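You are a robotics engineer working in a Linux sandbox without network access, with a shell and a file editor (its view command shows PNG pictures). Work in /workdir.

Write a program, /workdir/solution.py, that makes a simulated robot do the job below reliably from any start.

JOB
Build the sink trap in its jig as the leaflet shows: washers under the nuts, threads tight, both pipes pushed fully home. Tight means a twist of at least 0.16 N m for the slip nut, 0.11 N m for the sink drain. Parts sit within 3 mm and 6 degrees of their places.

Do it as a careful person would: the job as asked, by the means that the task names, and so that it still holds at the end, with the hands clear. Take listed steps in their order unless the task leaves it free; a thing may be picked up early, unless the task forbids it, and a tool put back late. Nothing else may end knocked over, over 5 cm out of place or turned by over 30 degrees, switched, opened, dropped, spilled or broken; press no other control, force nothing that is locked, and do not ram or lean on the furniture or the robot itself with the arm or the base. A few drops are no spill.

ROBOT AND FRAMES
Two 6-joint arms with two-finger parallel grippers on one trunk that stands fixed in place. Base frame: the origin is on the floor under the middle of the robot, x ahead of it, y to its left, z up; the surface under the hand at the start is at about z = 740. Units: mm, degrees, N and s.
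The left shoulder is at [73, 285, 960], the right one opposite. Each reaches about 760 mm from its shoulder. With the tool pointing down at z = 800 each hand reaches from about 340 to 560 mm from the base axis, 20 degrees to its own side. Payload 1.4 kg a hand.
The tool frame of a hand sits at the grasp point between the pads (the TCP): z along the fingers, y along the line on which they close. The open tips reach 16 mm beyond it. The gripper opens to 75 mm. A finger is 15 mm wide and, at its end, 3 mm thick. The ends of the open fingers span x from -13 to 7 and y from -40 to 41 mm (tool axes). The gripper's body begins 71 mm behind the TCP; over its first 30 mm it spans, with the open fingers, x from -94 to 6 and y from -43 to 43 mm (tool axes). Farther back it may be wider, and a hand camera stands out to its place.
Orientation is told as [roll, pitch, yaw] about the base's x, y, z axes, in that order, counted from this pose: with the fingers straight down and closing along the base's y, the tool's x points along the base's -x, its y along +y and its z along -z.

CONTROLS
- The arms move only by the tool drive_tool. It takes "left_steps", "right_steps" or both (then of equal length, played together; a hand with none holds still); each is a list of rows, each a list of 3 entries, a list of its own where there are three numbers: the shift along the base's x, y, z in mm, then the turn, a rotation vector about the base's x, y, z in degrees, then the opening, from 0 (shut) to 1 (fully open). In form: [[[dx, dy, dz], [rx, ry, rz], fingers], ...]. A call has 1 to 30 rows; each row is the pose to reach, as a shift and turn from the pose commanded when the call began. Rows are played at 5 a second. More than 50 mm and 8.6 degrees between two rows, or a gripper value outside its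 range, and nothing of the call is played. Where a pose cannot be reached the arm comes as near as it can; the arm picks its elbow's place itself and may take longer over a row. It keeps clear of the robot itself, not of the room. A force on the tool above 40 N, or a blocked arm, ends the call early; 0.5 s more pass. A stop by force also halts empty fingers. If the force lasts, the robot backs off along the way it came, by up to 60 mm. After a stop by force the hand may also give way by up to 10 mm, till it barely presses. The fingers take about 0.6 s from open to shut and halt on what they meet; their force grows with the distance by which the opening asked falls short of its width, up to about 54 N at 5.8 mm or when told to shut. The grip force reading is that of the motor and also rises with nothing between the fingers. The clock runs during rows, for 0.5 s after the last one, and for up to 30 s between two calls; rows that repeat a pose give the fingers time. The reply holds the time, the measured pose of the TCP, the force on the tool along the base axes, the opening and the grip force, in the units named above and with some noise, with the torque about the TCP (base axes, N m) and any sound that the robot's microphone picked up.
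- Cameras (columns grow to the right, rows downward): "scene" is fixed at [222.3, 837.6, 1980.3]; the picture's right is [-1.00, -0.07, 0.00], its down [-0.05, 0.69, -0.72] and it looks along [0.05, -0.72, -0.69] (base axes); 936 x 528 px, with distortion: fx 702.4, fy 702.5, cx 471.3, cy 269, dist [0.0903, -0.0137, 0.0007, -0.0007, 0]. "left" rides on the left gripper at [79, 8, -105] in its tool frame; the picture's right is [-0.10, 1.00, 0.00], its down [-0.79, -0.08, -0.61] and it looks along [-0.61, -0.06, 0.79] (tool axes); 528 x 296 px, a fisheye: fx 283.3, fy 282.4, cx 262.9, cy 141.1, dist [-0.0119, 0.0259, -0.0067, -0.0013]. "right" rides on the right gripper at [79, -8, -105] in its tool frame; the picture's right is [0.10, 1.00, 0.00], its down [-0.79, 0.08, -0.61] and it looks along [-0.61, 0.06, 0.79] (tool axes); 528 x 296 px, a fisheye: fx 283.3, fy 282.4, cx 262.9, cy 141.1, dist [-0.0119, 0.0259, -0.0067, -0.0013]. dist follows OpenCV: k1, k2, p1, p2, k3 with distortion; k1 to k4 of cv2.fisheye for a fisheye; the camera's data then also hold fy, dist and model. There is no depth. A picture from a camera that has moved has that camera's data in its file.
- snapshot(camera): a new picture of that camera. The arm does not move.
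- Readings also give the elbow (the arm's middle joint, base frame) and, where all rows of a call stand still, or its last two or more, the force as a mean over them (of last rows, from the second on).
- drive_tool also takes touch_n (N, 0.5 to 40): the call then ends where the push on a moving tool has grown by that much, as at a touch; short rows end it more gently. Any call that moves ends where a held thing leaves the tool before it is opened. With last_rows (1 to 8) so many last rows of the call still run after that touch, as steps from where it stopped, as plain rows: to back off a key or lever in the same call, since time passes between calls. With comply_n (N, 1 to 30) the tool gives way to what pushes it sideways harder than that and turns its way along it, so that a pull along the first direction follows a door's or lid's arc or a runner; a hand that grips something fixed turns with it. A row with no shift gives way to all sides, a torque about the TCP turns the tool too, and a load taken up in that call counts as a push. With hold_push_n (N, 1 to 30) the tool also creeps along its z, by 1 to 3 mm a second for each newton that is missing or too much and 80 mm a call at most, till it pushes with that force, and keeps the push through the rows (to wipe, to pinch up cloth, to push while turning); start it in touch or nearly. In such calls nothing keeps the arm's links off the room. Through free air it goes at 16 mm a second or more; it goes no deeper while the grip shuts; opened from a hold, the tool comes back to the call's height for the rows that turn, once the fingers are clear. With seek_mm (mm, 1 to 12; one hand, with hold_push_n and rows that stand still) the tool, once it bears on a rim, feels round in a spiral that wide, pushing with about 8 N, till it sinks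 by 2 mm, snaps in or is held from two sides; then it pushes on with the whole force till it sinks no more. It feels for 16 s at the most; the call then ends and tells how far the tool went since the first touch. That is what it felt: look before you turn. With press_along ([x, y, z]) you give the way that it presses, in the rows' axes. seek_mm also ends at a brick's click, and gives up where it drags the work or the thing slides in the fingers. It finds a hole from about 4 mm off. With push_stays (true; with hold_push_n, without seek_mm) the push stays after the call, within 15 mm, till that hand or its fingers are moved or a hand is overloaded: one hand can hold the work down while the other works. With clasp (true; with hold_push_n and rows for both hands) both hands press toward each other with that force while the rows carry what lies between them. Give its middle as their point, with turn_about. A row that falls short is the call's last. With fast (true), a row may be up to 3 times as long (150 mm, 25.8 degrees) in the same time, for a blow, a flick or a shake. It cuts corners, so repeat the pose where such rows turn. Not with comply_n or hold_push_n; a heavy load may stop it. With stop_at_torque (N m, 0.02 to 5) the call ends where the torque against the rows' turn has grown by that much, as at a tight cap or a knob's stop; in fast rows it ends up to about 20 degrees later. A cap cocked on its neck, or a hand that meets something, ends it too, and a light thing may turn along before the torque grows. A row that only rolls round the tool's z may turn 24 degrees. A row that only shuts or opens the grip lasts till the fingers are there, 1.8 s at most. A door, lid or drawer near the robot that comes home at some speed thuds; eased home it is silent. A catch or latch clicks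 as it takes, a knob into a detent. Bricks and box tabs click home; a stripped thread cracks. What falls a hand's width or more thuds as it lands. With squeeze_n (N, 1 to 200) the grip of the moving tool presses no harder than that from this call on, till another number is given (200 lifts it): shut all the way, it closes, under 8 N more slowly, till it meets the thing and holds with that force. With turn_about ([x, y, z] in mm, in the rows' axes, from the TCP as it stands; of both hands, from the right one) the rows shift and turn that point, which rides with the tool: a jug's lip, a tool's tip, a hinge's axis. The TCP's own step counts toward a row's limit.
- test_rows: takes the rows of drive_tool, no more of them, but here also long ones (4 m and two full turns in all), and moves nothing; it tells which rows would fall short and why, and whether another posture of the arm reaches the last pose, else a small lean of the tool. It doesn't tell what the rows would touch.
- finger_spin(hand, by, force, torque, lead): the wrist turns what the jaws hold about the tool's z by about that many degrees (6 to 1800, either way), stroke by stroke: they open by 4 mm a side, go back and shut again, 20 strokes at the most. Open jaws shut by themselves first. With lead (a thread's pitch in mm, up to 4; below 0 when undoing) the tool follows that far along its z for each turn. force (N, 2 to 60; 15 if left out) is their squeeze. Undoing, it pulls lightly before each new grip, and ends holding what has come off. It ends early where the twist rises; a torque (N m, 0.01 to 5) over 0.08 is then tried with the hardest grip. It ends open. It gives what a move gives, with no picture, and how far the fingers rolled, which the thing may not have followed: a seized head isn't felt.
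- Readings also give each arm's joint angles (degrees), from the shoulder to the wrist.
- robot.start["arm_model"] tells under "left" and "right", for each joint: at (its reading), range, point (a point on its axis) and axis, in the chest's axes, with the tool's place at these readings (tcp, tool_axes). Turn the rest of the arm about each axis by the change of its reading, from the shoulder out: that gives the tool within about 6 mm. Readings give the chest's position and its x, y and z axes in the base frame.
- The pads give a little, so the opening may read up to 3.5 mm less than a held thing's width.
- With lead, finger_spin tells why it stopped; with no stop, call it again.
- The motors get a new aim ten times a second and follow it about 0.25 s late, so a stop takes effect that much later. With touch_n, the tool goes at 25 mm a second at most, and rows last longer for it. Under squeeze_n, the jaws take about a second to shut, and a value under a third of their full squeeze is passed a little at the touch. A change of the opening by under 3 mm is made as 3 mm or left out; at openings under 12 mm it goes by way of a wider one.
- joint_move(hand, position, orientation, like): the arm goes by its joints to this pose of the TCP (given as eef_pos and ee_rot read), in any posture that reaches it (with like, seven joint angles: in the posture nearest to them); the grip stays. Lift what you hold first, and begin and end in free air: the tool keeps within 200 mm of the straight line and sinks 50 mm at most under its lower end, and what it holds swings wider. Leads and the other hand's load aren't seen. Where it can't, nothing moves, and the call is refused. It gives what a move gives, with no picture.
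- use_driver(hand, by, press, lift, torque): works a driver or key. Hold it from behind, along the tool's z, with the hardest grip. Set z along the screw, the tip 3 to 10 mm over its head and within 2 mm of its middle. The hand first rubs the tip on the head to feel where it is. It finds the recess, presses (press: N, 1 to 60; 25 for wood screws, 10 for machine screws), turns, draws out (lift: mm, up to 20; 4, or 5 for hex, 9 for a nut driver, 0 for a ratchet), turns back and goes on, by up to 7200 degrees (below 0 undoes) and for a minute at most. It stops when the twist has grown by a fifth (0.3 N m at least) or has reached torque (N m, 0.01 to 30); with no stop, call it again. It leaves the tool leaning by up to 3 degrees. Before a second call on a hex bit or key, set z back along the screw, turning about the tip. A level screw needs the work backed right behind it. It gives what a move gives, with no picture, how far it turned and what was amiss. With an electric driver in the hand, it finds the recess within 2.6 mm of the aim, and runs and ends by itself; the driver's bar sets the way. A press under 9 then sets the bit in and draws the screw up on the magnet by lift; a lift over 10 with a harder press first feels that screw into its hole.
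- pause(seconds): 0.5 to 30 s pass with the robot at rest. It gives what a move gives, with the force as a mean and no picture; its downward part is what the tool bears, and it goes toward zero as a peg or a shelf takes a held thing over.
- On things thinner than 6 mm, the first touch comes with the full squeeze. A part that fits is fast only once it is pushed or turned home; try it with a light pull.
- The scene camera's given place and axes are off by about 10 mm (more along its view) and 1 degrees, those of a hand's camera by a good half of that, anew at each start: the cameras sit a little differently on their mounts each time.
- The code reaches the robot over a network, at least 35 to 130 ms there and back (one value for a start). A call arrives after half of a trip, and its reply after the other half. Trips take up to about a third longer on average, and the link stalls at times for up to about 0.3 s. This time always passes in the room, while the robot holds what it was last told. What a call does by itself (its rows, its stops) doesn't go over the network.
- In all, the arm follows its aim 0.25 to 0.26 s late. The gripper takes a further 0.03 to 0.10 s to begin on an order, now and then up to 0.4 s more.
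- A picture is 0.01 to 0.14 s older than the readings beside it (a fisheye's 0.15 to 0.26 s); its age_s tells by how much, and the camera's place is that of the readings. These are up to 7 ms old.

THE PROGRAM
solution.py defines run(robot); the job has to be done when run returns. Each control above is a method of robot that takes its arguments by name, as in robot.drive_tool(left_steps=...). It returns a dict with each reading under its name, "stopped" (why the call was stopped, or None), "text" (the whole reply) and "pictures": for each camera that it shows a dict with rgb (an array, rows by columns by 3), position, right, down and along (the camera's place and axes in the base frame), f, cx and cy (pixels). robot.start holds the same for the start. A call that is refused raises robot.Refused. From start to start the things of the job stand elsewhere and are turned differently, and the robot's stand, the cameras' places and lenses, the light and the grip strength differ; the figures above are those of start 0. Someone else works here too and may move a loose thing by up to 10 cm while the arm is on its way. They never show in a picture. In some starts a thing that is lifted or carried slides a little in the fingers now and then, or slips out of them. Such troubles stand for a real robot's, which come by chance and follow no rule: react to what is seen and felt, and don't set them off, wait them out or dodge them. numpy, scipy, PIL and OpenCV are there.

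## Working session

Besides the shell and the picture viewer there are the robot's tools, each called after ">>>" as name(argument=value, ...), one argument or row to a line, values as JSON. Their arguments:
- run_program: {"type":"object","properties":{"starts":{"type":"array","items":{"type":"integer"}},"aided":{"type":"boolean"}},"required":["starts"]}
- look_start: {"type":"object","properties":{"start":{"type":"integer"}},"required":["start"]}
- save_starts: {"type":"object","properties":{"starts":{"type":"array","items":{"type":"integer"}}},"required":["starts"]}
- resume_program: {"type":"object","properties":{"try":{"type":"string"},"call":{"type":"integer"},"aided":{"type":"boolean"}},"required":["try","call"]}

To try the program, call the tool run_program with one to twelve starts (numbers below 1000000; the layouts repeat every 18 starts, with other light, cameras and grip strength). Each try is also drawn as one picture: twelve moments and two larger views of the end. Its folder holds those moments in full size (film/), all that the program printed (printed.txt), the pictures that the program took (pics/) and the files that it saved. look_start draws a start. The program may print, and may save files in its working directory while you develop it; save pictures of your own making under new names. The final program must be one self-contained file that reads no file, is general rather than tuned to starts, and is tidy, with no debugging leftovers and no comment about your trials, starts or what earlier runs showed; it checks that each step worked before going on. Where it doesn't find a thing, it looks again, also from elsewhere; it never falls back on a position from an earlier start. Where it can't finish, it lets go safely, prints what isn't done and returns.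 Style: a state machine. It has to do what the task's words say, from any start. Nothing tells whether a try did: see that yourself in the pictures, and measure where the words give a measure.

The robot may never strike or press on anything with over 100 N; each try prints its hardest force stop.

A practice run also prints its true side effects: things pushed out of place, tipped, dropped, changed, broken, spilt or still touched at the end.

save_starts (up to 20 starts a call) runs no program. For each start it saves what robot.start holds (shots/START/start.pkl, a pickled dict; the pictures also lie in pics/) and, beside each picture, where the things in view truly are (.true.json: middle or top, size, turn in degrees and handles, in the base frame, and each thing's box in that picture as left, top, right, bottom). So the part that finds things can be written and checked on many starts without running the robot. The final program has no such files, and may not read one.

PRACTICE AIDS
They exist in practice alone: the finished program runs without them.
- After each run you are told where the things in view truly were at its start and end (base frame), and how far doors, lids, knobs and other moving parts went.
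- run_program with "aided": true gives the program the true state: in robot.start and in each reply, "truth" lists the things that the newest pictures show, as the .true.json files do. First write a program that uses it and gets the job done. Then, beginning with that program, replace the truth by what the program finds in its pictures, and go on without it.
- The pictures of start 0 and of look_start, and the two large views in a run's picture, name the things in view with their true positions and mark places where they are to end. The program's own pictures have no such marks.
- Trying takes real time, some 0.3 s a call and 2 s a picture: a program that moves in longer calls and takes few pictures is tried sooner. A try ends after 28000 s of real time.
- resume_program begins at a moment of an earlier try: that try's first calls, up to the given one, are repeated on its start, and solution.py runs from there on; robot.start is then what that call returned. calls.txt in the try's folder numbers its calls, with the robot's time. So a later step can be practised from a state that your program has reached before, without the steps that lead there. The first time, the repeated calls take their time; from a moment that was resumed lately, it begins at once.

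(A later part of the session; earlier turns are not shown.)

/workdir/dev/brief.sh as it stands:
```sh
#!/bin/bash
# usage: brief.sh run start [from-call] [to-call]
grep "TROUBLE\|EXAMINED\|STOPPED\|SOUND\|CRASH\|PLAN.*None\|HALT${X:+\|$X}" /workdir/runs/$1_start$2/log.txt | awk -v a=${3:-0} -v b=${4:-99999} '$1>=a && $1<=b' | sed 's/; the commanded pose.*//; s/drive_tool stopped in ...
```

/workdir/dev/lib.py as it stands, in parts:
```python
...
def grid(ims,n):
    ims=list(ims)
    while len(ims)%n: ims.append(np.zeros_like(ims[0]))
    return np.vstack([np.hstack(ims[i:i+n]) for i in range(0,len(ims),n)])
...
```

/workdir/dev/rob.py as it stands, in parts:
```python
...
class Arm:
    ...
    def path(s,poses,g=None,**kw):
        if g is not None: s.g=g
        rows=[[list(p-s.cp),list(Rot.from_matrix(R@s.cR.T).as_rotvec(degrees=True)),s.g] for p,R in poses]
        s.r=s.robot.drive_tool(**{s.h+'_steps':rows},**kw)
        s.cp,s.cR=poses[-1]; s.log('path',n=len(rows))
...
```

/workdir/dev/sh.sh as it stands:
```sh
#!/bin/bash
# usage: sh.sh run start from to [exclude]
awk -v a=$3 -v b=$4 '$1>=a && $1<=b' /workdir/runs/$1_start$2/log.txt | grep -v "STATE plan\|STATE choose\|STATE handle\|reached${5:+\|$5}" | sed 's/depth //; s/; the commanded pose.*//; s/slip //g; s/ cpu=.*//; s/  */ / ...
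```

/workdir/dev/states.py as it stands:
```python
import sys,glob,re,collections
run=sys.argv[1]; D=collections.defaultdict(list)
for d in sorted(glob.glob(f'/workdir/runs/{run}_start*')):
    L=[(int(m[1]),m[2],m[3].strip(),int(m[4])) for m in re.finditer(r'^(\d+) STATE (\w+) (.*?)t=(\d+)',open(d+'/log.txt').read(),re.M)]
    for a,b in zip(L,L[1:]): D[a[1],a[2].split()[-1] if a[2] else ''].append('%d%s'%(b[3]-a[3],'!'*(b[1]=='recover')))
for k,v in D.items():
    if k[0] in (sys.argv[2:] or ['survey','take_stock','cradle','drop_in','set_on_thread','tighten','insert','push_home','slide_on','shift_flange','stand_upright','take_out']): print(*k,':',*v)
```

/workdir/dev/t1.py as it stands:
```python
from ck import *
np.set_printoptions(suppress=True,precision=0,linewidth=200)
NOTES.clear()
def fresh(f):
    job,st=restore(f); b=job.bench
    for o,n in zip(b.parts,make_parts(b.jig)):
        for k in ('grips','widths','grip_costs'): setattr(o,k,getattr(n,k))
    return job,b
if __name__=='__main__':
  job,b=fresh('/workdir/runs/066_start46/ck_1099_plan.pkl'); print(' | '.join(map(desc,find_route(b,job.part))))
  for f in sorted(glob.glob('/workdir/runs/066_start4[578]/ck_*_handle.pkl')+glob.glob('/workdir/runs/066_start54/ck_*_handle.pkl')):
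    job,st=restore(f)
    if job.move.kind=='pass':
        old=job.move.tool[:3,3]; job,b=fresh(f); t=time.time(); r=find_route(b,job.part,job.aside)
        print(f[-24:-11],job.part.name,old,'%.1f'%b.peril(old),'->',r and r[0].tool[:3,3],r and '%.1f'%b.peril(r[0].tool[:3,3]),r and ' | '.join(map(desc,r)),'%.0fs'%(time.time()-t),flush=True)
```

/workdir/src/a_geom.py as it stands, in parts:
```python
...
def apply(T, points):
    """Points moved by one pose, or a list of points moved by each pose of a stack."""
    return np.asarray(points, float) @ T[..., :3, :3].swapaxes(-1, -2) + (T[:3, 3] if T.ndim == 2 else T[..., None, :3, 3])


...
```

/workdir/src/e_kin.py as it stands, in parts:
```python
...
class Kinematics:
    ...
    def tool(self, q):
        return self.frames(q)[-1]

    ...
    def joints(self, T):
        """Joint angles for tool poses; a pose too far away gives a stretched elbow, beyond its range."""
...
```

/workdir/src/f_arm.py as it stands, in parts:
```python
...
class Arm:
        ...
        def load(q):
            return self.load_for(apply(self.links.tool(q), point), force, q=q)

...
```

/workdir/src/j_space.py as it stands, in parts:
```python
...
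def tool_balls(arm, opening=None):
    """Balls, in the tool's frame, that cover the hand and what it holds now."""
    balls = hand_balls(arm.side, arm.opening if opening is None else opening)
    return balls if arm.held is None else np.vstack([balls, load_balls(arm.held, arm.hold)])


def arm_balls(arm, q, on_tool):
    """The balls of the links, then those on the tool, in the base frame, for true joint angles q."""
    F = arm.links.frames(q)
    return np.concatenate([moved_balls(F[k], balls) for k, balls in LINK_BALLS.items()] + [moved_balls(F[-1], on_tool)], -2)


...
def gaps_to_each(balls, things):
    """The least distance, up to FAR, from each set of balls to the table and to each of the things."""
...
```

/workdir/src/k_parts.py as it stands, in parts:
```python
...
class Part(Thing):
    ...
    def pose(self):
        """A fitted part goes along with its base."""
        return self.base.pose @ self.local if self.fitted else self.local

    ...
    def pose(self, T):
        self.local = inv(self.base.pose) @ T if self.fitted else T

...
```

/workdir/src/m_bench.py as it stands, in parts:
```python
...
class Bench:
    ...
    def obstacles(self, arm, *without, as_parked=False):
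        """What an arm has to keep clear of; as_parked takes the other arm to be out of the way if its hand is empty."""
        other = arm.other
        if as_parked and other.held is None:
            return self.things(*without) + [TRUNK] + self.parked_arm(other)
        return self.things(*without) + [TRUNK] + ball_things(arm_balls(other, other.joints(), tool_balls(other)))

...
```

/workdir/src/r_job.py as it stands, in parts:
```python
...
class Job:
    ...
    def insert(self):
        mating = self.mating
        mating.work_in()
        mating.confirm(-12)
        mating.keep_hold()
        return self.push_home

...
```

```bash
cd /workdir; sed -n 102,390p src/m_bench.py; sed -n 60,147p src/j_space.py
```

```text
    # -- moving

    def go(self, arm, q):
        """Take an arm through free air to true joint angles."""
        def peril(Q):
            return self.peril(apply(arm.links.tool(Q) @ arm.hold, [arm.held.shape.middle])[..., 0, :])

        arm.drift = np.zeros(6)
        for clutter, room, slope in (([CLUTTER], 30, 0.2), ([CLUTTER], ROOMY, 0.12), ([], ROOMY, 0.1), ([], 18, 0.04), ([], 15, 0.0)):
            path = find_path(arm, arm.joints(), q, tool_balls(arm), self.obstacles(arm) + clutter, room, slope, self.chance,
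                             arm.held and peril)
            if path is not None:
                break
        else:
            raise Trouble('there is no free way for the %s arm' % arm.name)
        note('path', arm, path, room, slope)
        for via in path:
            self.get_in_step(arm)
            before = arm.q
            if arm.follow(arm.eased(arm.q, arm.readings_for(via)), rest=int(via is path[-1])):
                raise Trouble('the %s arm was stopped on its way' % arm.name)
        arm.learn_lag(np.abs(arm.q - before) > 3)
        self.get_in_step(arm)

    def get_in_step(self, arm):
        if not arm.in_step and gaps(arm_balls(arm, arm.joints(), tool_balls(arm)), self.obstacles(arm)) > 12:
            arm.jump(arm.q)

    def park(self, arm):
        if arm.held is None and travel(arm.joints(), PARKED) > 60:
            self.go(arm, PARKED)

    # -- looking

    def look(self, arm):
        picture = arm.look()
        self.label(picture)
        return picture

    def screens(self, arm, *without):
        """What may hide things from an arm's camera."""
        other, camera = arm.other, (arm.tool() @ arm.seat)[:3, 3]
        hand = moved_balls(other.tool(), hand_balls(other.side, other.opening)) + [0, 0, 0, 3.0]
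        things = self.things(self.leaflet, self.pegs, *without) + [ball_thing(hand)]
        return [thing for thing in things if norm(thing.middle - camera) < thing.shape.radius + 260]

    def label(self, picture):
        """Class a picture's pixels by colour, leaving out the white of the leaflet, the jig's labels and the robot."""
        picture.hues = colours(picture)
        picture.kind = picture.hues.copy()
        into, other = inv(picture.pose), picture.arm.other
        for thing, faces in ((self.jig, JIG_LABELS), (self.leaflet, [LEAFLET_FACE])):
            for face in faces if thing.pose is not None else ():
                picture.paint(picture.kind, apply(into @ thing.pose, face), UNKNOWN)
        balls = moved_balls(into, arm_balls(other, other.true_joints(picture.other_q), hand_balls(other.side, FULL_OPENING)))
        for ball in balls[balls[:, 2] > 2 * balls[:, 3]]:
            radius = 1.15 * picture.focal[0] * ball[3] / norm(ball[:3])
            cv2.circle(picture.kind, np.round(picture.project(ball[:3])).astype(int), int(radius) + 2, UNKNOWN, -1)

    def recalibrate(self):
        self.jig.pose = calibrate(self.arms, self.sightings, self.jig.pose)
        for picture in self.pictures:
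            picture.place()

    def best_view(self, arm, Q, costs, target):
        """The cheapest of the viewpoints that has room and a free line of sight, with its cost."""
        for batch in np.array_split(np.argsort(costs), len(costs) // 40 + 1):
            for i in batch[self.room(arm, Q[batch], True) > ROOMY + 8] if len(batch) else ():
                eye = (arm.links.tool(Q[i]) @ arm.seat)[:3, 3]
                sight = np.linspace(target + 35 * unit(eye - target), eye, 40)
                if all(thing.distance(sight).min() > 9 for thing in self.things() if norm(thing.middle - target) > 30):
                    return costs[i], arm, Q[i]
        return np.inf, arm, None

    def aim_at(self, target, seen=(), near=170.0, square_to=(0, 0, 0)):
        """Bring a camera close to a point, away from the camera places `seen`. Returns its arm, or None."""
        options = []
        for arm in self.arms:
            Q, ranges = viewpoints(arm, target, near, near + 280, 8, self.chance)
            sides = unit((arm.links.tool(Q) @ arm.seat)[:, :3, 3] - target)
            costs = ranges + 0.1 * travel(arm.q, Q) + 150 * np.maximum(0.6 - sides[:, 2], 0) + 300 * np.abs(sides @ square_to)
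            for eye in seen:
                costs += 500 * np.maximum(0.55 - np.linalg.norm(sides - unit(eye - target), axis=1), 0)
            options.append(self.best_view(arm, Q, costs, target) if arm.held is None else (np.inf, arm, None))
        _, arm, q = min(options, key=lambda option: option[0])
        if q is None:
            return None
        self.park(arm.other)
        self.go(arm, q)
        return arm

    def look_at(self, target, times, known=(), near=170.0):
        """Take close pictures of a point, from other sides than the known ones, till there are so many."""
        taken = []
        for _ in range(times - len(known)):
            arm = self.aim_at(target, [picture.pose[:3, 3] for picture in [*known, *taken]], near)
            if arm:
                taken.append(self.look(arm))
        return taken

    def sweep(self, look, offset=0.0):
        """Swing each arm over the table, high up. Returns the pictures taken on the way."""
        pictures = []
        for arm in self.arms:
            self.park(arm.other)
            for k, azimuth in enumerate(np.arange(-40 if arm.side < 0 else -100, 61, 20) + offset):
                q = np.array([azimuth, -16, 112, 62, 90, 0.0] if k % 2 else [azimuth, 0, 103, 84, 90, 0.0])
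                if self.room(arm, q) > ROOMY + 5:
                    self.go(arm, q)
                    pictures.append(look(arm))
        return pictures

    # -- the jig and the arms' calibration

    def find_jig(self):
        for arm in self.arms:
            if seat_camera(arm, [p for p in self.pictures if p.arm is arm]) < 0.7:
                raise Trouble('the %s camera does not show its own fingers' % arm.name)
        for picture in self.pictures:
            picture.place()
        found = [(*search_jig(picture), picture) for picture in self.pictures]
        support, sighting, picture = max(found, key=lambda one: one[0])
        if support < 0.62:
            raise Trouble('the jig was not found')
        self.jig.pose = picture.pose @ sighting.T
        self.sightings = [sighting for support, sighting, picture in found
                          if support > 0.62 and norm((picture.pose @ sighting.T - self.jig.pose)[:3, 3]) < 90]
        self.recalibrate()
        for picture in self.pictures:
            self.label(picture)
        self.leaflet.pose = find_leaflet(self.calibrated_pictures(), self.jig.pose)

    def calibrated_pictures(self):
        return [p for p in self.pictures if any(sighting.arm is p.arm for sighting in self.sightings)]

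    def study_jig(self, arm, count=7):
        """Look at the jig in postures that differ as much as they can, to learn how the arm stands."""
        self.park(arm.other)
        target = self.jig.middle
        Q, ranges = viewpoints(arm, target, 230, 640, 14, self.chance, 8000)
        for _ in range(count if len(Q) else 0):
            used = [sighting.q for sighting in self.sightings if sighting.arm is arm] + [arm.q]
            q = self.best_view(arm, Q, 0.25 * ranges - cdist(Q * [1.5, 1.5, 1.5, 1, 1, 1], np.multiply(used, [1.5, 1.5, 1.5, 1, 1, 1])).min(1), target)[2]
            if q is None:
                break
            self.go(arm, q)
            picture = self.look(arm)
            self.pictures.append(picture)
            T = inv(picture.pose) @ self.jig.pose
            outline = Outline(picture, JIG, T, spacing=5)
            guesses = [(U, ((8, 6, 4), (3, 2))) for U in slid(outline, T, 40 if len(used) < 4 else 15, 2)] if outline.count > 30 else []
            support, sighting = sight_jig(picture, guesses)
            if support < 0.62:
                support, sighting = search_jig(picture)
            if support > 0.62:
                self.sightings.append(sighting)
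                self.jig.pose = calibrate(self.arms, self.sightings, self.jig.pose)

    # -- the parts

    def find_board(self, pictures):
        """Find the peg board, whose pegs face the same way as the jig's labels."""
        self.identify([self.board], pictures)
        if self.board.pose is not None:
            self.pegs.pose = self.board.pose @ rot_z(0 if self.board.pose[:3, 0] @ self.jig.pose[:3, 0] > 0 else 180)

    def note_bare_table(self, pictures):
        view = TopView(pictures, TABLE, self.jig.pose, 0, 150)
        bare = cv2.erode((view.map > 0).astype(np.uint8), np.ones((31, 31), np.uint8), borderValue=0) > 0
        self.bare_spots = view.points[::7, ::7][bare[::7, ::7]]

    def level_for(self, thing, point):
        """The height over the table at which a thing would rest at this point: on a peg, the board or the jig's plate."""
        bases = [(self.pegs, 22.0)] * thing.is_soft + [(self.board, 14.0), (self.jig, 10.1)]
        for base, height in bases:
            if base in self.things(thing) and base.distance(np.array([[point[0], point[1], TABLE_Z + height - 3]]))[0] < 0:
                return height
        return 0.0

    def top_view(self, pictures, colour):
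        view = TopView(pictures, colour, self.jig.pose, 20 if colour in (BLUE, RED) else 15, 330)
        for thing in self.things(self.jig, self.board, self.pegs):
            view.erase(thing, 8)
        return view

    def judge(self, thing, guess, pictures, reach=20.0, least=0.25, thorough=True):
        """Fit a loose thing from a guess. Its score suffers if it would hover, or sink into something."""
        others = self.things(self.leaflet, thing)
        score, pose = locate(thing, guess, pictures, [other for other in others if other is not self.pegs], reach, least,
                             self.chance if thorough else None)
        skin = apply(pose, thing.shape.surface(3.0))
        gap = gaps(np.hstack([skin, 0 * skin[:, :1]]), others)
        return score - 0.015 * max(abs(gap) - 5, 0), pose

    def grounded(self, thing, pose):
        """A fitted pose set right in tilt and height, as far as the thing evidently lies flat on something."""
        middle, up = apply(pose, thing.shape.middle), pose[2, :3]
        for peg in apply(self.pegs.pose, PEG_TOPS) if thing.is_soft and self.pegs.pose is not None else ():
            if norm((peg - middle)[:2]) < 16:
                return shift(peg)
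        for tilt in thing.tilts:
            normal = rot_x(tilt)[2, :3]
            if thing.is_round:
                normal = apply(rot_z(heading(up) - heading(normal)), normal)
            if angle_between(up, normal) < 6:
                pose = about(middle, swing(pose[:3, :3] @ normal, UP)) @ pose
                break
        skin = apply(pose, thing.shape.surface(1.5))
        lowest = skin[skin[:, 2] < skin[:, 2].min() + 0.7].mean(0)
        drop = skin[:, 2].min() - TABLE_Z - self.level_for(thing, lowest)
        return shift(0, 0, -drop * (abs(drop) < 10)) @ pose

    def polish(self, thing, score, pose, pictures):
        """Try to better a weak fit by starting again from poses near it."""
        for k in range(30):
            if score > 0.75:
                break
            jolt = nudge(self.chance.normal(size=6) * [4, 4, 3, 12, 12, 15] * self.chance.uniform(0.3, 1.3) * (k > 0))
            guess = about(apply(pose, thing.shape.middle), jolt) @ pose
            score, pose = max((score, pose), self.judge(thing, guess, pictures, 12.0, thorough=k % 8 == 0), key=lambda fitted: fitted[0])
        return score, pose

    def identify(self, wanted, pictures):
        """Set the poses of those wanted things that the pictures show."""
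        views, found = {colour: self.top_view(pictures, colour) for colour in {thing.colour for thing in wanted}}, []
        for kind in {thing.shape: thing for thing in wanted}.values():
            for tilt in kind.tilts:
                for guess in views[kind.colour].places_for(kind, tilt, 2 if kind.shape.radius > 60 else 3 + len(wanted)):
                    guess = shift(0, 0, self.level_for(kind, apply(guess, kind.shape.middle))) @ guess
                    score, pose = self.judge(kind, guess, pictures, thorough=False)
                    found.append((score - 0.04 * (tilt != kind.tilts[0]), pose, kind.shape))

        def is_vacant(pose, shape):
            return all(np.mean(part.distance(apply(pose, shape.surface(8.0))) < 6) < 0.25 for part in self.parts if part in self.things())

        tried = []
        for score, pose, shape in sorted(found, key=lambda one: -one[0]):
            thing = next((thing for thing in wanted if thing.shape is shape and thing.pose is None), None)
            if thing and score > 0.25 and tried.count(shape) < 4 and is_vacant(pose, shape):
                tried.append(shape)
                if shape.radius < 60:
                    score, pose = self.polish(thing, score, pose, pictures)
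                if score > (0.52 if shape.radius < 60 else 0.45):
                    thing.pose = self.grounded(thing, pose)

    def look_closer(self, pictures, times):
        """Take close pictures of whatever the pictures show that is not accounted for. Returns them."""
        view, taken = self.top_view(pictures, NEUTRAL), []
        disc = stencil(plane_grid(*[np.arange(-17, 18)] * 2, 0).reshape(-1, 3)[:, :2] * 0.9, view.CELL, 12)
        spots = [T[:3, 3] + 18 * UP for score, T in view.best_places(lambda yaw: disc, [0], 12, 42) if score > 0.22]
        for spot in sorted(spots, key=lambda spot: -spot[1]):
            near = [p for p in taken if norm(p.pose[:3, 3] - spot) < 260 and p.shows(p.pixels(spot + 25 * BALL_POINTS)).all()]
            taken += self.look_at(spot, times, near)
        return self.without_trap(taken)

    def without_trap(self, pictures):
        """Blank out the white and chrome of what has been built so far."""
        skins = [apply(part.pose, part.shape.surface(8.0)) for part in self.parts if part.fitted]
        for picture in pictures if skins else ():
            covered, points = np.zeros_like(picture.kind), apply(inv(picture.pose), np.vstack(skins))
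            for point in points[points[:, 2] > 30]:
                cv2.circle(covered, np.round(picture.project(point)).astype(int), int(9 * picture.focal[0] / norm(point)) + 2, 1, -1)
            picture.kind[(covered > 0) & (picture.kind == NEUTRAL)] = UNKNOWN
        return pictures

    def forget_moved(self, pictures):
        """Forget the places of loose things that the pictures show to have gone."""
        for thing in self.things(self.jig, self.leaflet, self.pegs, *[part for part in self.parts if part.fitted]):
            view = TopView(pictures, thing.colour, self.jig.pose, thing.middle[2] - TABLE_Z, 330)
            near = np.linalg.norm(view.points - thing.middle, axis=-1) < thing.shape.radius
            under = view.map[near][thing.distance(view.points[near]) < (0 if thing is self.board else 4)]
            note('log', 'still there', thing.name, np.mean(under > -0.3))
            if thing is self.board and np.mean(under > -0.3) < 0.7:
                self.board.pose = self.pegs.pose = None
            elif thing is not self.board and np.mean(under > -0.3) < 0.15:
                thing.lose(thing.middle)

    def take_stock(self, pictures):
        """Find all the things whose places are not known, beginning with these pictures."""
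        self.forget_moved(self.without_trap(pictures))
        if self.board.pose is None:
            self.find_board(pictures)
        self.identify([part for part in self.missing() if part.shape.radius > 60 or part.is_soft], pictures)
        pictures = pictures + self.look_closer(pictures, 2)
        self.identify(self.missing(), pictures)
        self.note_bare_table(pictures)

    def missing(self):
        return [part for part in self.parts if part.pose is None]

def gaps(balls, things):
    return gaps_to_each(balls, things).min(0)


def ball_gap(some, others):
    some, others = some.reshape(-1, 4), others.reshape(-1, 4)
    return (cdist(some[:, :3], others[:, :3]) - some[:, 3:] - others[:, 3]).min()


def travel(a, b):
    """A measure, in mm, of the way between two sets of joint angles."""
    return np.linalg.norm((np.asarray(b) - a) * LEVERS, axis=-1)


def cheapest_route(start, moves, is_goal, effort=4000):
    """Best-first search that tests a move only once it looks best. Returns the moves' details, or None.

    moves(state) yields (cost, estimate of the rest, next state, test); test() gives None or (further cost, detail).
    """
    order = itertools.count()
    heap, reached = [(0.0, next(order), 0.0, start, None, [])], set()
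    while heap and effort > 0:
        estimate, _, cost, state, test, route = heapq.heappop(heap)
        if state in reached:
            continue
        if test is not None:
            effort -= 1
            result = test()
            if result is not None:
                heapq.heappush(heap, (estimate + result[0], next(order), cost + result[0], state, None, route + [result[1]]))
        elif is_goal(state):
            return route
        else:
            reached.add(state)
            for step, rest, following, test in moves(state):
                heapq.heappush(heap, (cost + step + rest, next(order), cost + step, following, test, route))
    return None


def find_path(arm, start, goal, on_tool, things, room, slope, chance, peril=None):
    """Joint angles to pass through from start to goal, keeping `room` from all things.

    From those that are nearer than that at one of the ends, the way has to draw off at least at this slope.
    With peril(joint angles), the way is to be low in that as well as short.
    """
    ends = np.array([start, goal])
    tight = gaps_to_each(arm_balls(arm, ends, on_tool), things) - 1.5
    tools = arm.links.tool(ends)
    backed = [shift(0, 0, up) @ tools @ shift(0, 0, -back) for up, back in ((30, 0), (60, 0), (0, 50), (40, 40), (110, 0), (80, 60), (170, 50))]
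    if peril:
        between = arm.links.tool(np.linspace(start, goal, 8))
        lowest = np.min(moved_balls(between, on_tool) @ [0, 0, 1, -1.0], -1)
        backed += [shift(np.outer(TABLE_Z + height - lowest, UP)) @ between for height in (100, 125, 160, 220)]
    homes = [[q[0], *HOME[1:]] for q in ends] + [[q[0], -25, 90, *q[3:]] for q in ends]
    centres = np.vstack([ends, homes])
    scattered = centres[chance.integers(len(centres), size=60)] + chance.normal(size=(60, 6)) * [15, 15, 15, 20, 20, 30]
    vias = np.vstack([arm.links.joints(np.vstack(backed)), homes, scattered])
    vias = vias[joint_margin(vias) > 3]
    nodes = np.vstack([ends, vias[gaps(arm_balls(arm, vias, on_tool), things) > room]])

    def test(i, j):
        Q = np.linspace(nodes[i], nodes[j], int(travel(nodes[i], nodes[j]) / 12) + 2)
        needed = np.minimum(room, np.min(tight[..., None] + slope * travel(ends[:, None], Q), 1))
        return (0.0, nodes[j]) if np.all(gaps_to_each(arm_balls(arm, Q, on_tool), things) > needed) else None

    def moves(i):
        weights = 0.3 + peril(np.linspace(nodes[i], nodes, 5)).mean(0) if peril else 1.0
        for j, (step, rest) in enumerate(zip(weights * travel(nodes[i], nodes), travel(nodes[1], nodes))):
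            yield step + 40, rest, j, functools.partial(test, i, j)

    return cheapest_route(0, moves, lambda i: i == 1, 700 if peril else 300)


def outward(azimuth, tilt, roll=0.0):
    """Orientation of a tool that leans from straight down toward an azimuth."""
    return rot_z(azimuth) @ rot_y(-np.asarray(tilt, float)) @ TOOL_DOWN @ rot_z(roll)


def viewpoints(arm, target, near, far, dip, chance, count=2500):
    """True joint angles at which the camera sees a target `dip` degrees beyond the fingertips, and their ranges."""
    R = outward(heading(target - arm.links.base) + chance.uniform(-55, 55, count), chance.uniform(-25, 45, count),
                chance.uniform(-45, 45, count))
    ranges = chance.uniform(near, far, count)
    seen = apply(arm.seat @ rot_x(dip), ranges[:, None] * UP)
    Q = arm.links.joints(shift(target) @ R @ shift(-seen))
    usable = joint_margin(Q) > 4
    return Q[usable], ranges[usable]
```

```bash
cd /workdir/dev; echo == 64;  W=130 X="PLAN sink\|IN THE WAY" bash brief.sh 067 64 | grep -v "EX " | head -50; echo == 67; W=120 bash brief.sh 067 67 | grep -v "EX \|SOUND" | head -30; python states.py 067 2>/dev/null | tail -30
```

```text
== 64
204 IN THE WAY ['tailpiece']
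345 STOPPED row 2 (right hand): the held thing left the tool
345 !! the right hand ran into something
441 !! the washer was not found
461 !! the washer did not sit right
757 STOPPED row 9 (right hand): the held thing left the tool
757 !! the hand was stopped while turning the nut
792 !! the right arm cannot reach that far
945 STOPPED row 15 (right hand): the held thing left the tool
945 SOUND heard thud
945 !! the right arm was stopped on its way
1005 STOPPED row 29 (right hand): the arm was blocked
1005 !! the right arm was stopped on its way
1191 SOUND heard snap
1306 SOUND heard snap
1351 STOPPED row 11 (left hand): the held thing left the tool
1351 !! the left arm was stopped on its way
1626 PLAN sink drain pick r z38 t52 j3=36 o17 | place r z38 t52 j3=106 o17
1648 !! the fingers did not close on the sink drain
1650 STOPPED row 8 (right hand): the arm was blocked
1650 PLAN sink drain pick r z45 t58 j3=50 o17 | place r z45 t60 j3=115 o17
1678 !! the fingers did not close on the sink drain
1680 STOPPED row 8 (right hand): the arm was blocked
1680 PLAN sink drain None
1680 !! the sink drain is not where it should be
1779 PLAN sink drain None
1779 !! the sink drain is not where it should be
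1852 PLAN sink drain None
1852 !! the sink drain is not where it should be
1924 HALT
== 67
600 STOPPED row 3 (right hand): the held thing left the tool
600 !! the hand was stopped while turning the nut
793 STOPPED row 7 (right hand): the held thing left the tool
793 !! the hand was stopped while lifting the wall arm
1003 STOPPED row 9 (left hand): the held thing left the tool
1003 !! the left arm was stopped on its way
1128 STOPPED row 15 (right hand): the held thing left the tool
1128 !! the right arm was stopped on its way
1213 !! the right arm was stopped on its way
1323 !! the fingers did not close on the wall flange
1325 PLAN wall flange None
1325 !! the wall flange is not where it should be
1437 !! the fingers did not close on the wall flange
1985 HALT
survey  : 170 173 165 167 172 168 167 172 171 176 175 180
take_stock  : 102 120 114 117 135 119 332 325 130 126 123 110
cradle bend : 27 43 28 24 31 25 23 14! 15! 18! 15! 24! 20! 25 32 27 24
drop_in washer : 22 19 26 33 94 22 29 18 203 48 24 22 4! 22 57 25 29 32 26 29 23 18 20 15
set_on_thread nut : 30 23 34 31 24 27 29 38 30 26 26 45 32 32 36 31 37 46 33 30 42 32
tighten nut : 173 192 176 176 179 208 185 180 176 180 190 179 209! 41! 169 199 213! 141 156 152 181 183 165 173
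insert tailpiece : 63! 73 30 39 42 27 39 40 24 41 29 28
push_home tailpiece : 31 50 38 29 54 30 55 46 37 59 43
insert arm : 27 32 30 26 26 28 26 28 33 30 29
push_home arm : 57! 36 64 59 82 54 76 68 65 40 63 61
slide_on flange : 47! 43 54 45 42 57 35 38 37 36 72 86
shift_flange flange : 31 31 26 24 31 23 23 35 33 31 37 25 21
drop_in gasket : 42 44 77 32 40 23 61 56 22 32 79
set_on_thread drain : 24 31 26 49 28 33 29 31 29 25
tighten drain : 249 301 223 281 282 232 236 199 248 231
drop_in strainer : 144 43 22 36 62 159 69 18 34 56
stand_upright bend : 37 59 30 31 30 52 40 51 50 48 33 52 46 52 57 53 51 49 59 30 52 53 31 49 46 42 31
take_out washer : 19! 20!
take_out strainer : 14!
```

```bash
cd /workdir/dev; W=170 bash sh.sh 067 64 1626 1680 "zzz" | sed 's/#gauge//' | head -50; awk '$1>=1626 && $1<=1680' ../runs/067_start64/log.txt | grep reached; grep STOCK ../runs/067_start64/log.txt | head -1 | cut -c1-400; sed -n 50,68p ../src/g_models.py
```

```text
1626  r jig 0.94/50 bend 0.68/31 washer 0.00/3 washer 0.00/0 nut 0.66/118 nut 0.20/10 tailpiece 0.71/87 arm 1.00/26 flange 0.00/0 gasket 0.78/79 drift [ 0. 0. -0. -
1626 #watched 2 [ 2.2 -0.4 -1.3 -0.1 -0.2 -0. ]
1626 EXAMINED gasket 1.3 2.2 0.2 bend [-3.7 0.4 0.9 0.7 4. 0.8] gasket 510 -193 939 y-37 t4
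1626 PLAN sink drain pick r z38 t52 j3=36 o17 | place r z38 t52 j3=106 o17
1631 spotted sink drain 0.8 [ 1.2 -1.3 -3.3 0. 0.5 0. ]
1633  r drain 0.76/222 drift [-0. -0. -0. 0.1 -0. 0. ] drain [ 1.8 0.9 -0.1 -0. -0.3 -0. ]
1637  r drain 0.78/238 drift [-0. -0.1 -0. 0. 0.1 -0.1] drain [ 1.1 2. -0.2 0.3 -0.1 -0. ]
1639  r drain 0.68/249 drift [ 0. 0.4 0.2 0.1 -0.1 0.1] drain [-0.9 -0.9 0.7 -1.2 1.5 0.1]
1648 closed 0.0 58 39.2
1648 TROUBLE the fingers did not close on the sink drain
1648 STATE recover sink drain t=3000
1650 STOPPED drive_tool stopped in row 8 (right hand): the arm was blocked
1650 PLAN sink drain pick r z45 t58 j3=50 o17 | place r z45 t60 j3=115 o17
1655 spotted sink drain 0.81 [14.9 8.5 1.5 0.5 0.6 -6.5]
1658  r drain 0.80/209 drift [ 0. -0.3 -0.1 0.2 -0. 0. ] drain [ 6.2 2.5 -0.6 0.6 -2.3 -0.2]
1660  r drain 0.80/230 drift [-0. 0.2 -0.1 -0.4 -0. 0.1] drain [3. 1.5 0.2 0.1 0.1 1. ]
1669  r drain 0.80/227 drift [-0. -0.1 -0. 0.2 0. 0. ] drain [ 7.3 3.6 -0.2 -0. 0. 0.8]
1678 closed 0.0 58 44.2
1678 TROUBLE the fingers did not close on the sink drain
1678 STATE recover sink drain t=3046
1680 STOPPED drive_tool stopped in row 8 (right hand): the arm was blocked
1680 PLAN sink drain None
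1680 STATE make_room sink drain t=3050
1680 TROUBLE the sink drain is not where it should be
1680 STATE recover sink drain t=3050
1647   reached 6.88 [ -0.3  -0.3 -10.7  -1.3   1.3  -0.2]
1677   reached 10.59 [ 6.7  2.9 16.3  0.5 -0.3  0.2]
204 STOCK board:552,-470,747/0 bend:404,-80,760/87 washe:512,-398,766/0 washe:517,-468,766/0 nut:595,320,750/0 nut:527,143,750/0 tailp:699,-510,755/89 arm:505,-679,755/90 flang:429,221,748/0 gaske:521,-538,766/0 drain:693,-14,759/0 strai:428,-464,756/0
WALL_ARM = Shape([(pipe(45), shift(0, 0, 45) @ rot_x(180)), (Elbow(30, 16, 90), shift(30, 0, 45) @ rot_x(90) @ rot_z(90)),
                  (pipe(125), shift(30, 0, 75) @ rot_y(90))], (70, 0, 50), 105)
TAILPIECE = turned_shape([(14, 0), (16, 0), (16, 73.5), (16, 85), (14, 85)], [0, 1, 2, 3, 4])
NUT = turned_shape([(22, 0), (25.5, 0), (25.5, 18), (24.5, 20), (16.85, 20), (16.85, 16.6), (22, 16.6)], [0, 1, 3, 4, 5])
DRAIN = turned_shape([(16.5, 0), (20, 0), (20, 37), (29, 37), (29, 39), (18, 39), (16.5, 36.5)], [0, 1, 3, 4, 5])
FLANGE = turned_shape([(17.6, 0), (29, 0), (29, 8.8), (25.5, 13), (21.5, 16), (17.6, 16)], [0, 1, 2, 5])
WASHER = turned_shape([(16.5, 0), (18.1, 0), (19, 9.8), (16.5, 9.8)], [0, 1, 2, 3], BLUE)
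GASKET = turned_shape([(10.6, 0), (13, 0), (13, 7.3), (16, 7.3), (16, 9.8), (10.6, 9.8)], [0, 1, 3, 4, 5], RED)
STRAINER = turned_shape([(0, 0), (16.5, 0), (16.5, 12), (21, 12), (21, 13.5), (3, 13.5), (3, 21), (6.3, 21), (6.3, 31.5),
                         (4.3, 33.5), (0, 33.5)], [1, 4, 7, 9])
BOARD = Shape([Box((-110, -67.5, 0), (110, 67.5, 14)), Lines(*[rectangle(-110, 110, -67.5, 67.5, z) for z in (0, 14)])],
              (0, 0, 7), 130, 1.5)
PEG_TOPS = np.array([(x, -35, 22.0) for x in (-75, -5, 65)])
PEGS = Shape([(Turned([(0, 14), (r, 14), (r, top), (0, top)], []), shift(x, y, 0))
              for x, y, r, top in ((-75, -35, 17, 22), (-5, -35, 17, 22), (65, -35, 14, 22), (65, -35, 9, 25), (-75, 30, 13, 34))],
             (0, 0, 20), 110)
LEAFLET = Shape([(Box((-225, 0, 0), (225, 150, 340)), rot_x(-30))], (0, 150, 110), 300, 3.0)
LEAFLET_FACE = apply(rot_x(-33), [(-222, 0, 0), (222, 0, 0), (222, 0, 340), (-222, 0, 340)])
JIG_LABELS = [np.array(rectangle(s * 17, s * 64, -56, -35, 10)[:4], float) for s in (-1, 1)]
```

```bash
cd /workdir/dev; awk '$1>=1636 && $1<=1651' ../runs/067_start64/calls.txt | cut -c1-150; cat ck.py | sed -n 1,200p | cut -c1-220; grep -n "JOINT_LOW\|JOINT_HIGH\|LINK_BALLS\|^STIFF" -A1 ../src/e_kin.py ../src/j_space.py | head -40
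```

```text
1636 2984.0 s drive_tool
1637 2984.1 s snapshot
1638 2986.3 s drive_tool
1639 2986.4 s snapshot
1640 2988.4 s drive_tool
1641 2989.6 s drive_tool
1642 2992.2 s drive_tool
1643 2993.6 s drive_tool
1644 2994.6 s drive_tool
1645 2995.9 s drive_tool
1646 2997.5 s drive_tool
1647 2998.5 s drive_tool
1648 3000.1 s drive_tool
1649 3001.0 s drive_tool
1650 3003.9 s drive_tool
1651 3006.0 s drive_tool
from core import *
import io,sys,core,traceback
SH={k:v for k,v in globals().items() if isinstance(v,Shape)}
class P(pickle.Pickler):
    def persistent_id(s,o):
        if o is s.robot: return 'robot'
        if isinstance(o,Shape): return next((k for k,v in SH.items() if v is o),None)
class Gone: pass
class U(pickle.Unpickler):
    def find_class(s,m,n):
        try: return super().find_class(m,n)
        except AttributeError: return Gone
    def persistent_load(s,k): return s.robot if k=='robot' else SH[k]
def save(o,robot,name):
    with open(name,'wb') as f: p=P(f); p.robot=robot; p.dump(o)
def restore(name,robot=None):
    with open(name,'rb') as f: u=U(f); u.robot=robot; return u.load()
class Proxy:
    def __init__(s,robot,n=0): s.r,s.n,s.start,s.Refused,s.last,s.truth=robot,n,robot.start,robot.Refused,robot.start,None
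    def __getattr__(s,k):
        def f(**a):
            s.n+=1; r=getattr(s.r,k)(**a)
            if k!='snapshot': s.last=r
            if r.get('truth'): s.truth=r['truth']
            if r.get('stopped'): log('STOPPED',k,r['stopped'])
            for key in r:
                if 'out of reach' in key: log('REACH',key,r[key])
                if 'sound' in key.lower() or 'heard' in key.lower(): log('SOUND',key,r[key])
            return r
        return f
R=[None]
def log(*a):
    with open('log.txt','a') as f: print('%d'%(R[0].n if R[0] else 0),*[round(float(x),2) if isinstance(x,(float,np.floating)) else x for x in a],file=f)
def desc(m):
    if m.kind=='pass': return 'pass>%s z%d'%(m.arm.name[0],apply(m.grip,PAD)[2])
    return '%s %s z%d t%d j3=%d o%d'%(m.kind,m.arm.name[0],apply(m.grip,PAD)[2],angle_between(m.tool[:3,2],-UP),m.arm.links.joints(m.tool)[2],m.opening-m.width)+' above'*bool(m.from_above)
def n_gauge(g,pic,outs,poses,x):
    log('#gauge',g.arm.name[0],' '.join('%s %.2f/%d'%(t.name.split()[-1],s,o.count) for (t,s),o in zip(g.support.items(),outs)),'drift',x[:6].round(1),*[w for t,v in zip(g.doubts,x[6:].reshape(-1,6)) for w in (t.name.spl
    os.makedirs('g',exist_ok=True); c=copy.copy(pic); c.arm=None
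    with open('g/%d.pkl'%(R[0].n if R[0] else 0),'wb') as f: pickle.dump((c,[(t.name,T) for t,T in zip(g.support,poses)]),f)
    cv2.imwrite('g/%d.jpg'%(R[0].n if R[0] else 0),draw(pic,list(zip(outs,poses)),3,box=((263,120),300,230))[...,::-1])
def n_spotted(p,s,T,pic):
    log('  spotted',p.name,s,difference(p.pose@shift(p.shape.middle),T@shift(p.shape.middle)).round(1))
    os.makedirs('g',exist_ok=True); c=copy.copy(pic); c.arm=None; U=inv(pic.pose)@T
    with open('g/%d.pkl'%R[0].n,'wb') as f: pickle.dump((c,[('before',inv(pic.pose)@p.pose),(p.name,U)]),f)
    cv2.imwrite('g/%d.jpg'%R[0].n,draw(pic,[(Outline(pic,p.shape,U),U)],3,box=((263,120),300,230))[...,::-1])
NOTES.update(gauge=n_gauge,reached=lambda a,left,d:log('  reached',left,d.round(1)),closed=lambda a,w:log('  closed',a.opening,w,R[0].last[a.name+'_grip_force']),
    spotted=n_spotted,plan=lambda p,ms:log('PLAN',p.name,' | '.join(map(desc,ms)) if ms else None),log=log)
def checkpoint(job,state):
    keep=job.bench.pictures; job.bench.pictures=keep if state=='take_stock' else []
    save((job,state),R[0],'ck_%d_%s.pkl'%(R[0].n,state)); job.bench.pictures=keep
def begin(robot,ck=None):
    """ck: (try, call)"""
    if ck is None or 'time' not in robot.start or robot.start['time']==0:
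        R[0]=Proxy(robot); job=Job(R[0]); return job,job.survey
    R[0]=Proxy(robot,ck[1]); f=sorted(glob.glob('/workdir/runs/%s*/ck_%d_*.pkl'%ck),key=os.path.getmtime)[-1 if len(ck)<3 else ck[2]]
    job,state=restore(f,R[0]); refresh(job,robot); return job,getattr(job,state,None)
def machine(job,state,until=lambda job,state:False):
    while state:
        checkpoint(job,state.__name__); log('STATE',state.__name__,job.part.name if job.part else '','t=%.0f cpu=%.0f'%(R[0].last.get('time',0),time.process_time()))
        if until(job,state.__name__): return state
        try: state=state()
        except Trouble as e: log('TROUBLE',e); return None
        except Exception: log('CRASH',traceback.format_exc(-3)); return None

def refresh(job,robot):
    """bring a checkpoint up to the present code"""
    b=job.bench; new=Job(Proxy(robot)); nb=new.bench
    for o,n in [(job,new),(b,nb)]+list(zip(b.arms,nb.arms)):
        for k,v in n.__dict__.items(): o.__dict__.setdefault(k,v)
    for o in b.parts:
        if 'pose' in o.__dict__: o.local=o.__dict__.pop('pose'); o.was=o.fitted; o.fitted=False
    for o in b.parts:
        if o.__dict__.pop('was',False): o.mark(True,o.local)
    m=dict(zip([nb.jig]+nb.parts,[b.jig]+b.parts))
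    for o,n in zip(b.parts,nb.parts):
        for k,v in n.__dict__.items():
            if k not in ('pose','local','fitted') and not (k in KEEP and k in o.__dict__): o.__dict__[k]=m.get(v,v) if isinstance(v,Thing) else v
KEEP=('base','done','fast','last_seen','play')
def n_lag(a,slid):
    with open('lag.txt','a') as f: print(a.side,a.held.weight if a.held else -1,*a.q.round(2),*(a.way*slid),*(a.command-a.q).round(2),file=f)
NOTES.update(lag=n_lag)
def n_mate(m,what):
    a=m.arm; log('  ',what,'depth %.1f side %.1f tilt %.1f'%m.offset(),'F',a.force.round(0),'roll %.1f'%m.bench.parts[0].deviation()[4])
NOTES.update(mate=n_mate,path=lambda a,p,room,slope:slope<.15 and log('  path',a.name,len(p),room,slope))
def fit_state(part):
    return as_nudge(inv(likeness(part,part.goal(),part.pose))@part.pose).round(1)

def wrench(a,point,way=0.):
    """force and torque that the tool exerts, from the leads"""
    J=a.links.jacobian(a.joints(),point); A=np.hstack([np.degrees(J[:3].T)/1000,J[3:].T])
    return np.linalg.solve(A,STIFFNESS*(a.command-a.q-a.balance(a.q)-way*a.band(a.q)))

def tru(part):
    """true centre, yaw, tilt of the nearest thing of this name; and the believed one"""
    key=part.name.split()[-1]; c=[t for t in (R[0].truth or []) if t['name'].split()[-1]==key]
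    if not c: return 'unseen'
    ref=apply(part.goal(),part.shape.middle) if isinstance(part,Part) else part.middle
    t=min(c,key=lambda t:norm(np.array(t['centre'])-ref)); return '%s %s y%d t%d'%(key,' '.join('%d'%x for x in t['centre']),t['yaw'],t['tilt'])
def lead_read(a):
    r=R[0].last; J=a.links.jacobian(a.q,a.links.tool(a.q)[:3,3])
    return -(np.degrees(np.array(r[a.name+'_contact_force'])@J[:3])/1000+np.array(r[a.name+'_torque'])@J[3:])/STIFFNESS

NOTES.update(released=lambda m,s:log('  released',s,fit_state(m.part),tru(m.part)))
def auto(robot,run):
    """the checkpoint of that run whose time is the robot's"""
    t=robot.start.get('time',0); best=None
    for d in glob.glob('/workdir/runs/%s*'%run):
        if not os.path.exists(d+'/calls.txt') or os.path.abspath(d)==os.getcwd(): continue
        for l in open(d+'/calls.txt'):
            w=l.split()
            if len(w)>2 and w[0].isdigit() and abs(float(w[1])-t)<.3 and glob.glob('%s/ck_%s_*'%(d,w[0])): best=(os.path.basename(d),int(w[0]))
    return best

class Halt(BaseException): pass
UNTIL=[None]
def n_state(job,state):
    name=state.__name__; checkpoint(job,name)
    log('STATE',name,job.part.name if job.part else '','t=%.0f cpu=%.0f'%(R[0].last.get('time',0),time.process_time()))
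    if UNTIL[0] and UNTIL[0](job,name): raise Halt
def n_stock(b):
    log('STOCK',' '.join('%s:%s'%(p.name.split()[-1][:5],'?' if p.pose is None else '%d,%d,%d/%d'%(*p.middle,angle_between(p.pose[:3,2],UP))) for p in [b.board]+b.parts if not getattr(p,'fitted',0)))
NOTES.update(state=n_state,stock=n_stock,watched=lambda p,n:log('#watched',n,fit_state(p)),
    examined=lambda p:log('EXAMINED',p.name,'%.1f %.1f %.1f'%p.misfit(),'bend',fit_state(p.base if 0 else next(q for q in [p,getattr(p,'base',0),getattr(p.base,'base',0),getattr(getattr(p.base,'base',0),'base',0)] if q.n
def drive(robot,ck=None,until=None,state=None,prepare=None):
    job,first=begin(robot,ck); UNTIL[0]=until
    if prepare: prepare(job)
    try: job.run(getattr(job,state) if state else first)
    except Halt: log('HALT')
    except Exception: log('CRASH',traceback.format_exc(-4))
    return job
../src/e_kin.py:6:JOINT_LOW = np.array([-148.0, -88.0, 22.0, -88.0, 3.0, -118.0])
../src/e_kin.py:7:JOINT_HIGH = np.array([173.0, 118.0, 175.0, 88.0, 177.0, 118.0])
../src/e_kin.py-8-WRIST_TO_TCP = np.array([44.0, 0.0, 166.3])
--
../src/e_kin.py:10:STIFFNESS = np.radians([80.0, 80.0, 80.0, 10.0, 10.0, 10.0])  # N m per degree
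../src/e_kin.py-11-
--
../src/e_kin.py:84:    return np.minimum(q - JOINT_LOW, JOINT_HIGH - q).min(-1)
../src/e_kin.py-85-
--
../src/j_space.py:7:LINK_BALLS = {1: [(0, 0, 80, 42), (0, 0, 140, 40), (0, 0, 200, 40), (0, 0, 264, 46)],
../src/j_space.py-8-              2: [(-45, 0, 55, 40), (-60, 0, 105, 36), (-60, 0, 150, 36), (-60, 0, 195, 36), (-60, 0, 245, 46)],
--
../src/j_space.py:35:    return np.concatenate([moved_balls(F[k], balls) for k, balls in LINK_BALLS.items()] + [moved_balls(F[-1], on_tool)], -2)
../src/j_space.py-36-
--
../src/j_space.py:46:    return [ball_thing(group) for group in np.split(balls, [sum(map(len, LINK_BALLS.values()))])]
../src/j_space.py-47-
```

```bash
cd /workdir/dev; cat > t64.py <<'E'
from t1 import *
np.set_printoptions(precision=1)
d='/workdir/runs/067_start64/'
job,b=fresh(d+'ck_1648_recover.pkl')
for n in (1631,1633,1637,1639,1655,1658,1660,1669):
    pic,poses=pickle.load(open(d+'g/%d.pkl'%n,'rb')); a=b.arms[1]
    print(n,pic.q,'lead',pic.lead,'cam',pic.pose[:3,3],'drain',apply(pic.pose@poses[-1][1],[0,0,38]))
for f in ('ck_1648_recover','ck_1650_plan','ck_1678_recover','ck_1680_plan'):
    job,b=fresh(d+f+'.pkl'); a=b.arms[1]; th=b.obstacles(a)
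    each=gaps_to_each(arm_balls(a,a.joints(),tool_balls(a)),th)
    print(f,a.q,'lead',a.command-a.q,'true-read',a.joints()-a.q,'tool',a.tool()[:3,3],'F',a.force,a.torque,[(n,round(float(g))) for n,g in zip(['table']+[t.name for t in th],each) if g<45])
ims=[cv2.imread(glob.glob(d+'pics/*_right.png')[0])]
E
python t64.py; python - <<'E'
import pickle,cv2,numpy as np,sys
sys.path.insert(0,'/workdir/dev')
from ck import *
d='/workdir/runs/067_start64/'
ims=[]
for n in (1637,1639,1660,1669):
    pic,poses=pickle.load(open(d+'g/%d.pkl'%n,'rb')); ims.append(np.ascontiguousarray(pic.rgb[...,::-1]).astype(np.uint8) if pic.rgb.max()>2 else (pic.rgb[...,::-1]*255).astype(np.uint8))
cv2.imwrite('/workdir/dev/v.png',grid(ims,2))
E
```

```text
1631 [23.5 62.4 63.1  7.7 92.5  0.3] lead [-0.1  1.3  0.2  1.1 -0.3  0.4] cam [533.3 -87.6 813.8] drain [695.3 -15.8 774.7]
1633 [23.2 70.5 50.  13.  92.3  0.4] lead [-0.1  1.2 -0.4  0.7 -0.1  0.3] cam [552.9 -81.6 799.6] drain [697.1 -14.8 774.1]
1637 [23.4 76.4 39.6 17.4 92.3  0.1] lead [-0.1  0.1 -0.3 -0.  -0.1 -0.1] cam [563.1 -75.4 791.9] drain [697.5 -12.4 773.3]
1639 [23.3 82.4 29.2 22.1 92.3  0.4] lead [-0.1  0.5  1.3 -0.9 -0.1  0.4] cam [570.5 -73.3 785.5] drain [699.9 -13.1 781.4]
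1655 [23.8 59.7 71.8 -4.2 92.9 -0.3] lead [-0.3  1.   1.3  0.4  0.5  0.5] cam [534. -86. 805.] drain [712.8  -5.3 776.5]
1658 [23.7 70.4 52.3  5.7 92.7  0.5] lead [ 0.  -0.1 -0.8  0.1  0.2 -0.1] cam [561.8 -73.6 792.2] drain [717.9  -3.6 772.5]
1660 [23.7 76.7 44.1  4.7 92.6 -0.1] lead [-0.   1.6 -1.3 -0.6  0.2 -0.5] cam [579.9 -66.  778.6] drain [720.7  -1.7 777.1]
1669 [23.7 81.4 34.4 10.7 93.1  0.1] lead [-0.1  0.7 -1.8  0.1 -0.1 -0.1] cam [586.2 -62.7 776. ] drain [728.7   2.6 775.7]
ck_1648_recover [23.3 81.5 27.4 24.  92.   0.1] lead [-0.1  0.5  0.3 -0.4 -0.2 -0.3] true-read [ 1.2  1.  -0.9 -5.2 -0.1  1.9] tool [694.6 -14.3 789.7] F [ 3.   0.5 -0.1] [0. 0. 0.] [('table', 27), ('jig', 26), ('leaflet', 40), ('peg board', 40), ('pegs', 40), ('trap bend', 40), ('slip washer', 40), ('slip washer', 40), ('slip nut', 40), ('slip nut', 40), ('tailpiece', 40), ('wall arm', 40), ('wall flange', 40), ('gasket', 40), ('sink drain', 10), ('strainer', 40), ('trunk', 23), ('arm', 40), ('arm', 40)]
ck_1650_plan [23.3 60.7 59.6  8.3 91.9  0.1] lead [0. 0. 0. 0. 0. 0.] true-read [ 1.2  1.  -0.9 -5.3 -0.1  1.8] tool [671.1 -25.3 843.2] F [-4.4 -2.1  1.6] [ 0. -0.  0.] [('table', 40), ('jig', 26), ('leaflet', 40), ('peg board', 40), ('pegs', 40), ('trap bend', 40), ('slip washer', 40), ('slip washer', 40), ('slip nut', 40), ('slip nut', 40), ('tailpiece', 40), ('wall arm', 40), ('wall flange', 40), ('gasket', 40), ('sink drain', 40), ('strainer', 40), ('trunk', 40), ('arm', 40), ('arm', 40)]
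ck_1678_recover [23.7 88.1 24.5 13.7 93.1 -0.1] lead [-0.1 -3.   3.  -2.2 -0.2 -0.1] true-read [ 1.2  1.  -1.4 -5.2 -0.1  1.9] tool [713.2  -3.7 766. ] F [ 5.   1.7 -3. ] [-0.  0.  0.] [('table', -13), ('jig', 15), ('leaflet', 40), ('peg board', 40), ('pegs', 40), ('trap bend', 40), ('slip washer', 40), ('slip washer', 40), ('slip nut', 40), ('slip nut', 40), ('tailpiece', 40), ('wall arm', 40), ('wall flange', 40), ('gasket', 40), ('sink drain', -4), ('strainer', 40), ('trunk', 14), ('arm', 40), ('arm', 40)]
ck_1680_plan [23.8 65.2 60.7 -3.4 93.1 -0.1] lead [0. 0. 0. 0. 0. 0.] true-read [ 1.2  0.6 -1.2 -5.4 -0.2  1.9] tool [689.2 -15.1 828.7] F [-8.1 -3.5  3.5] [-0.2  0.5 -0. ] [('table', 39), ('jig', 36), ('leaflet', 40), ('peg board', 40), ('pegs', 40), ('trap bend', 40), ('slip washer', 40), ('slip washer', 40), ('slip nut', 40), ('slip nut', 40), ('tailpiece', 40), ('wall arm', 40), ('wall flange', 40), ('gasket', 40), ('sink drain', 40), ('strainer', 40), ('trunk', 40), ('arm', 40), ('arm', 40)]
```

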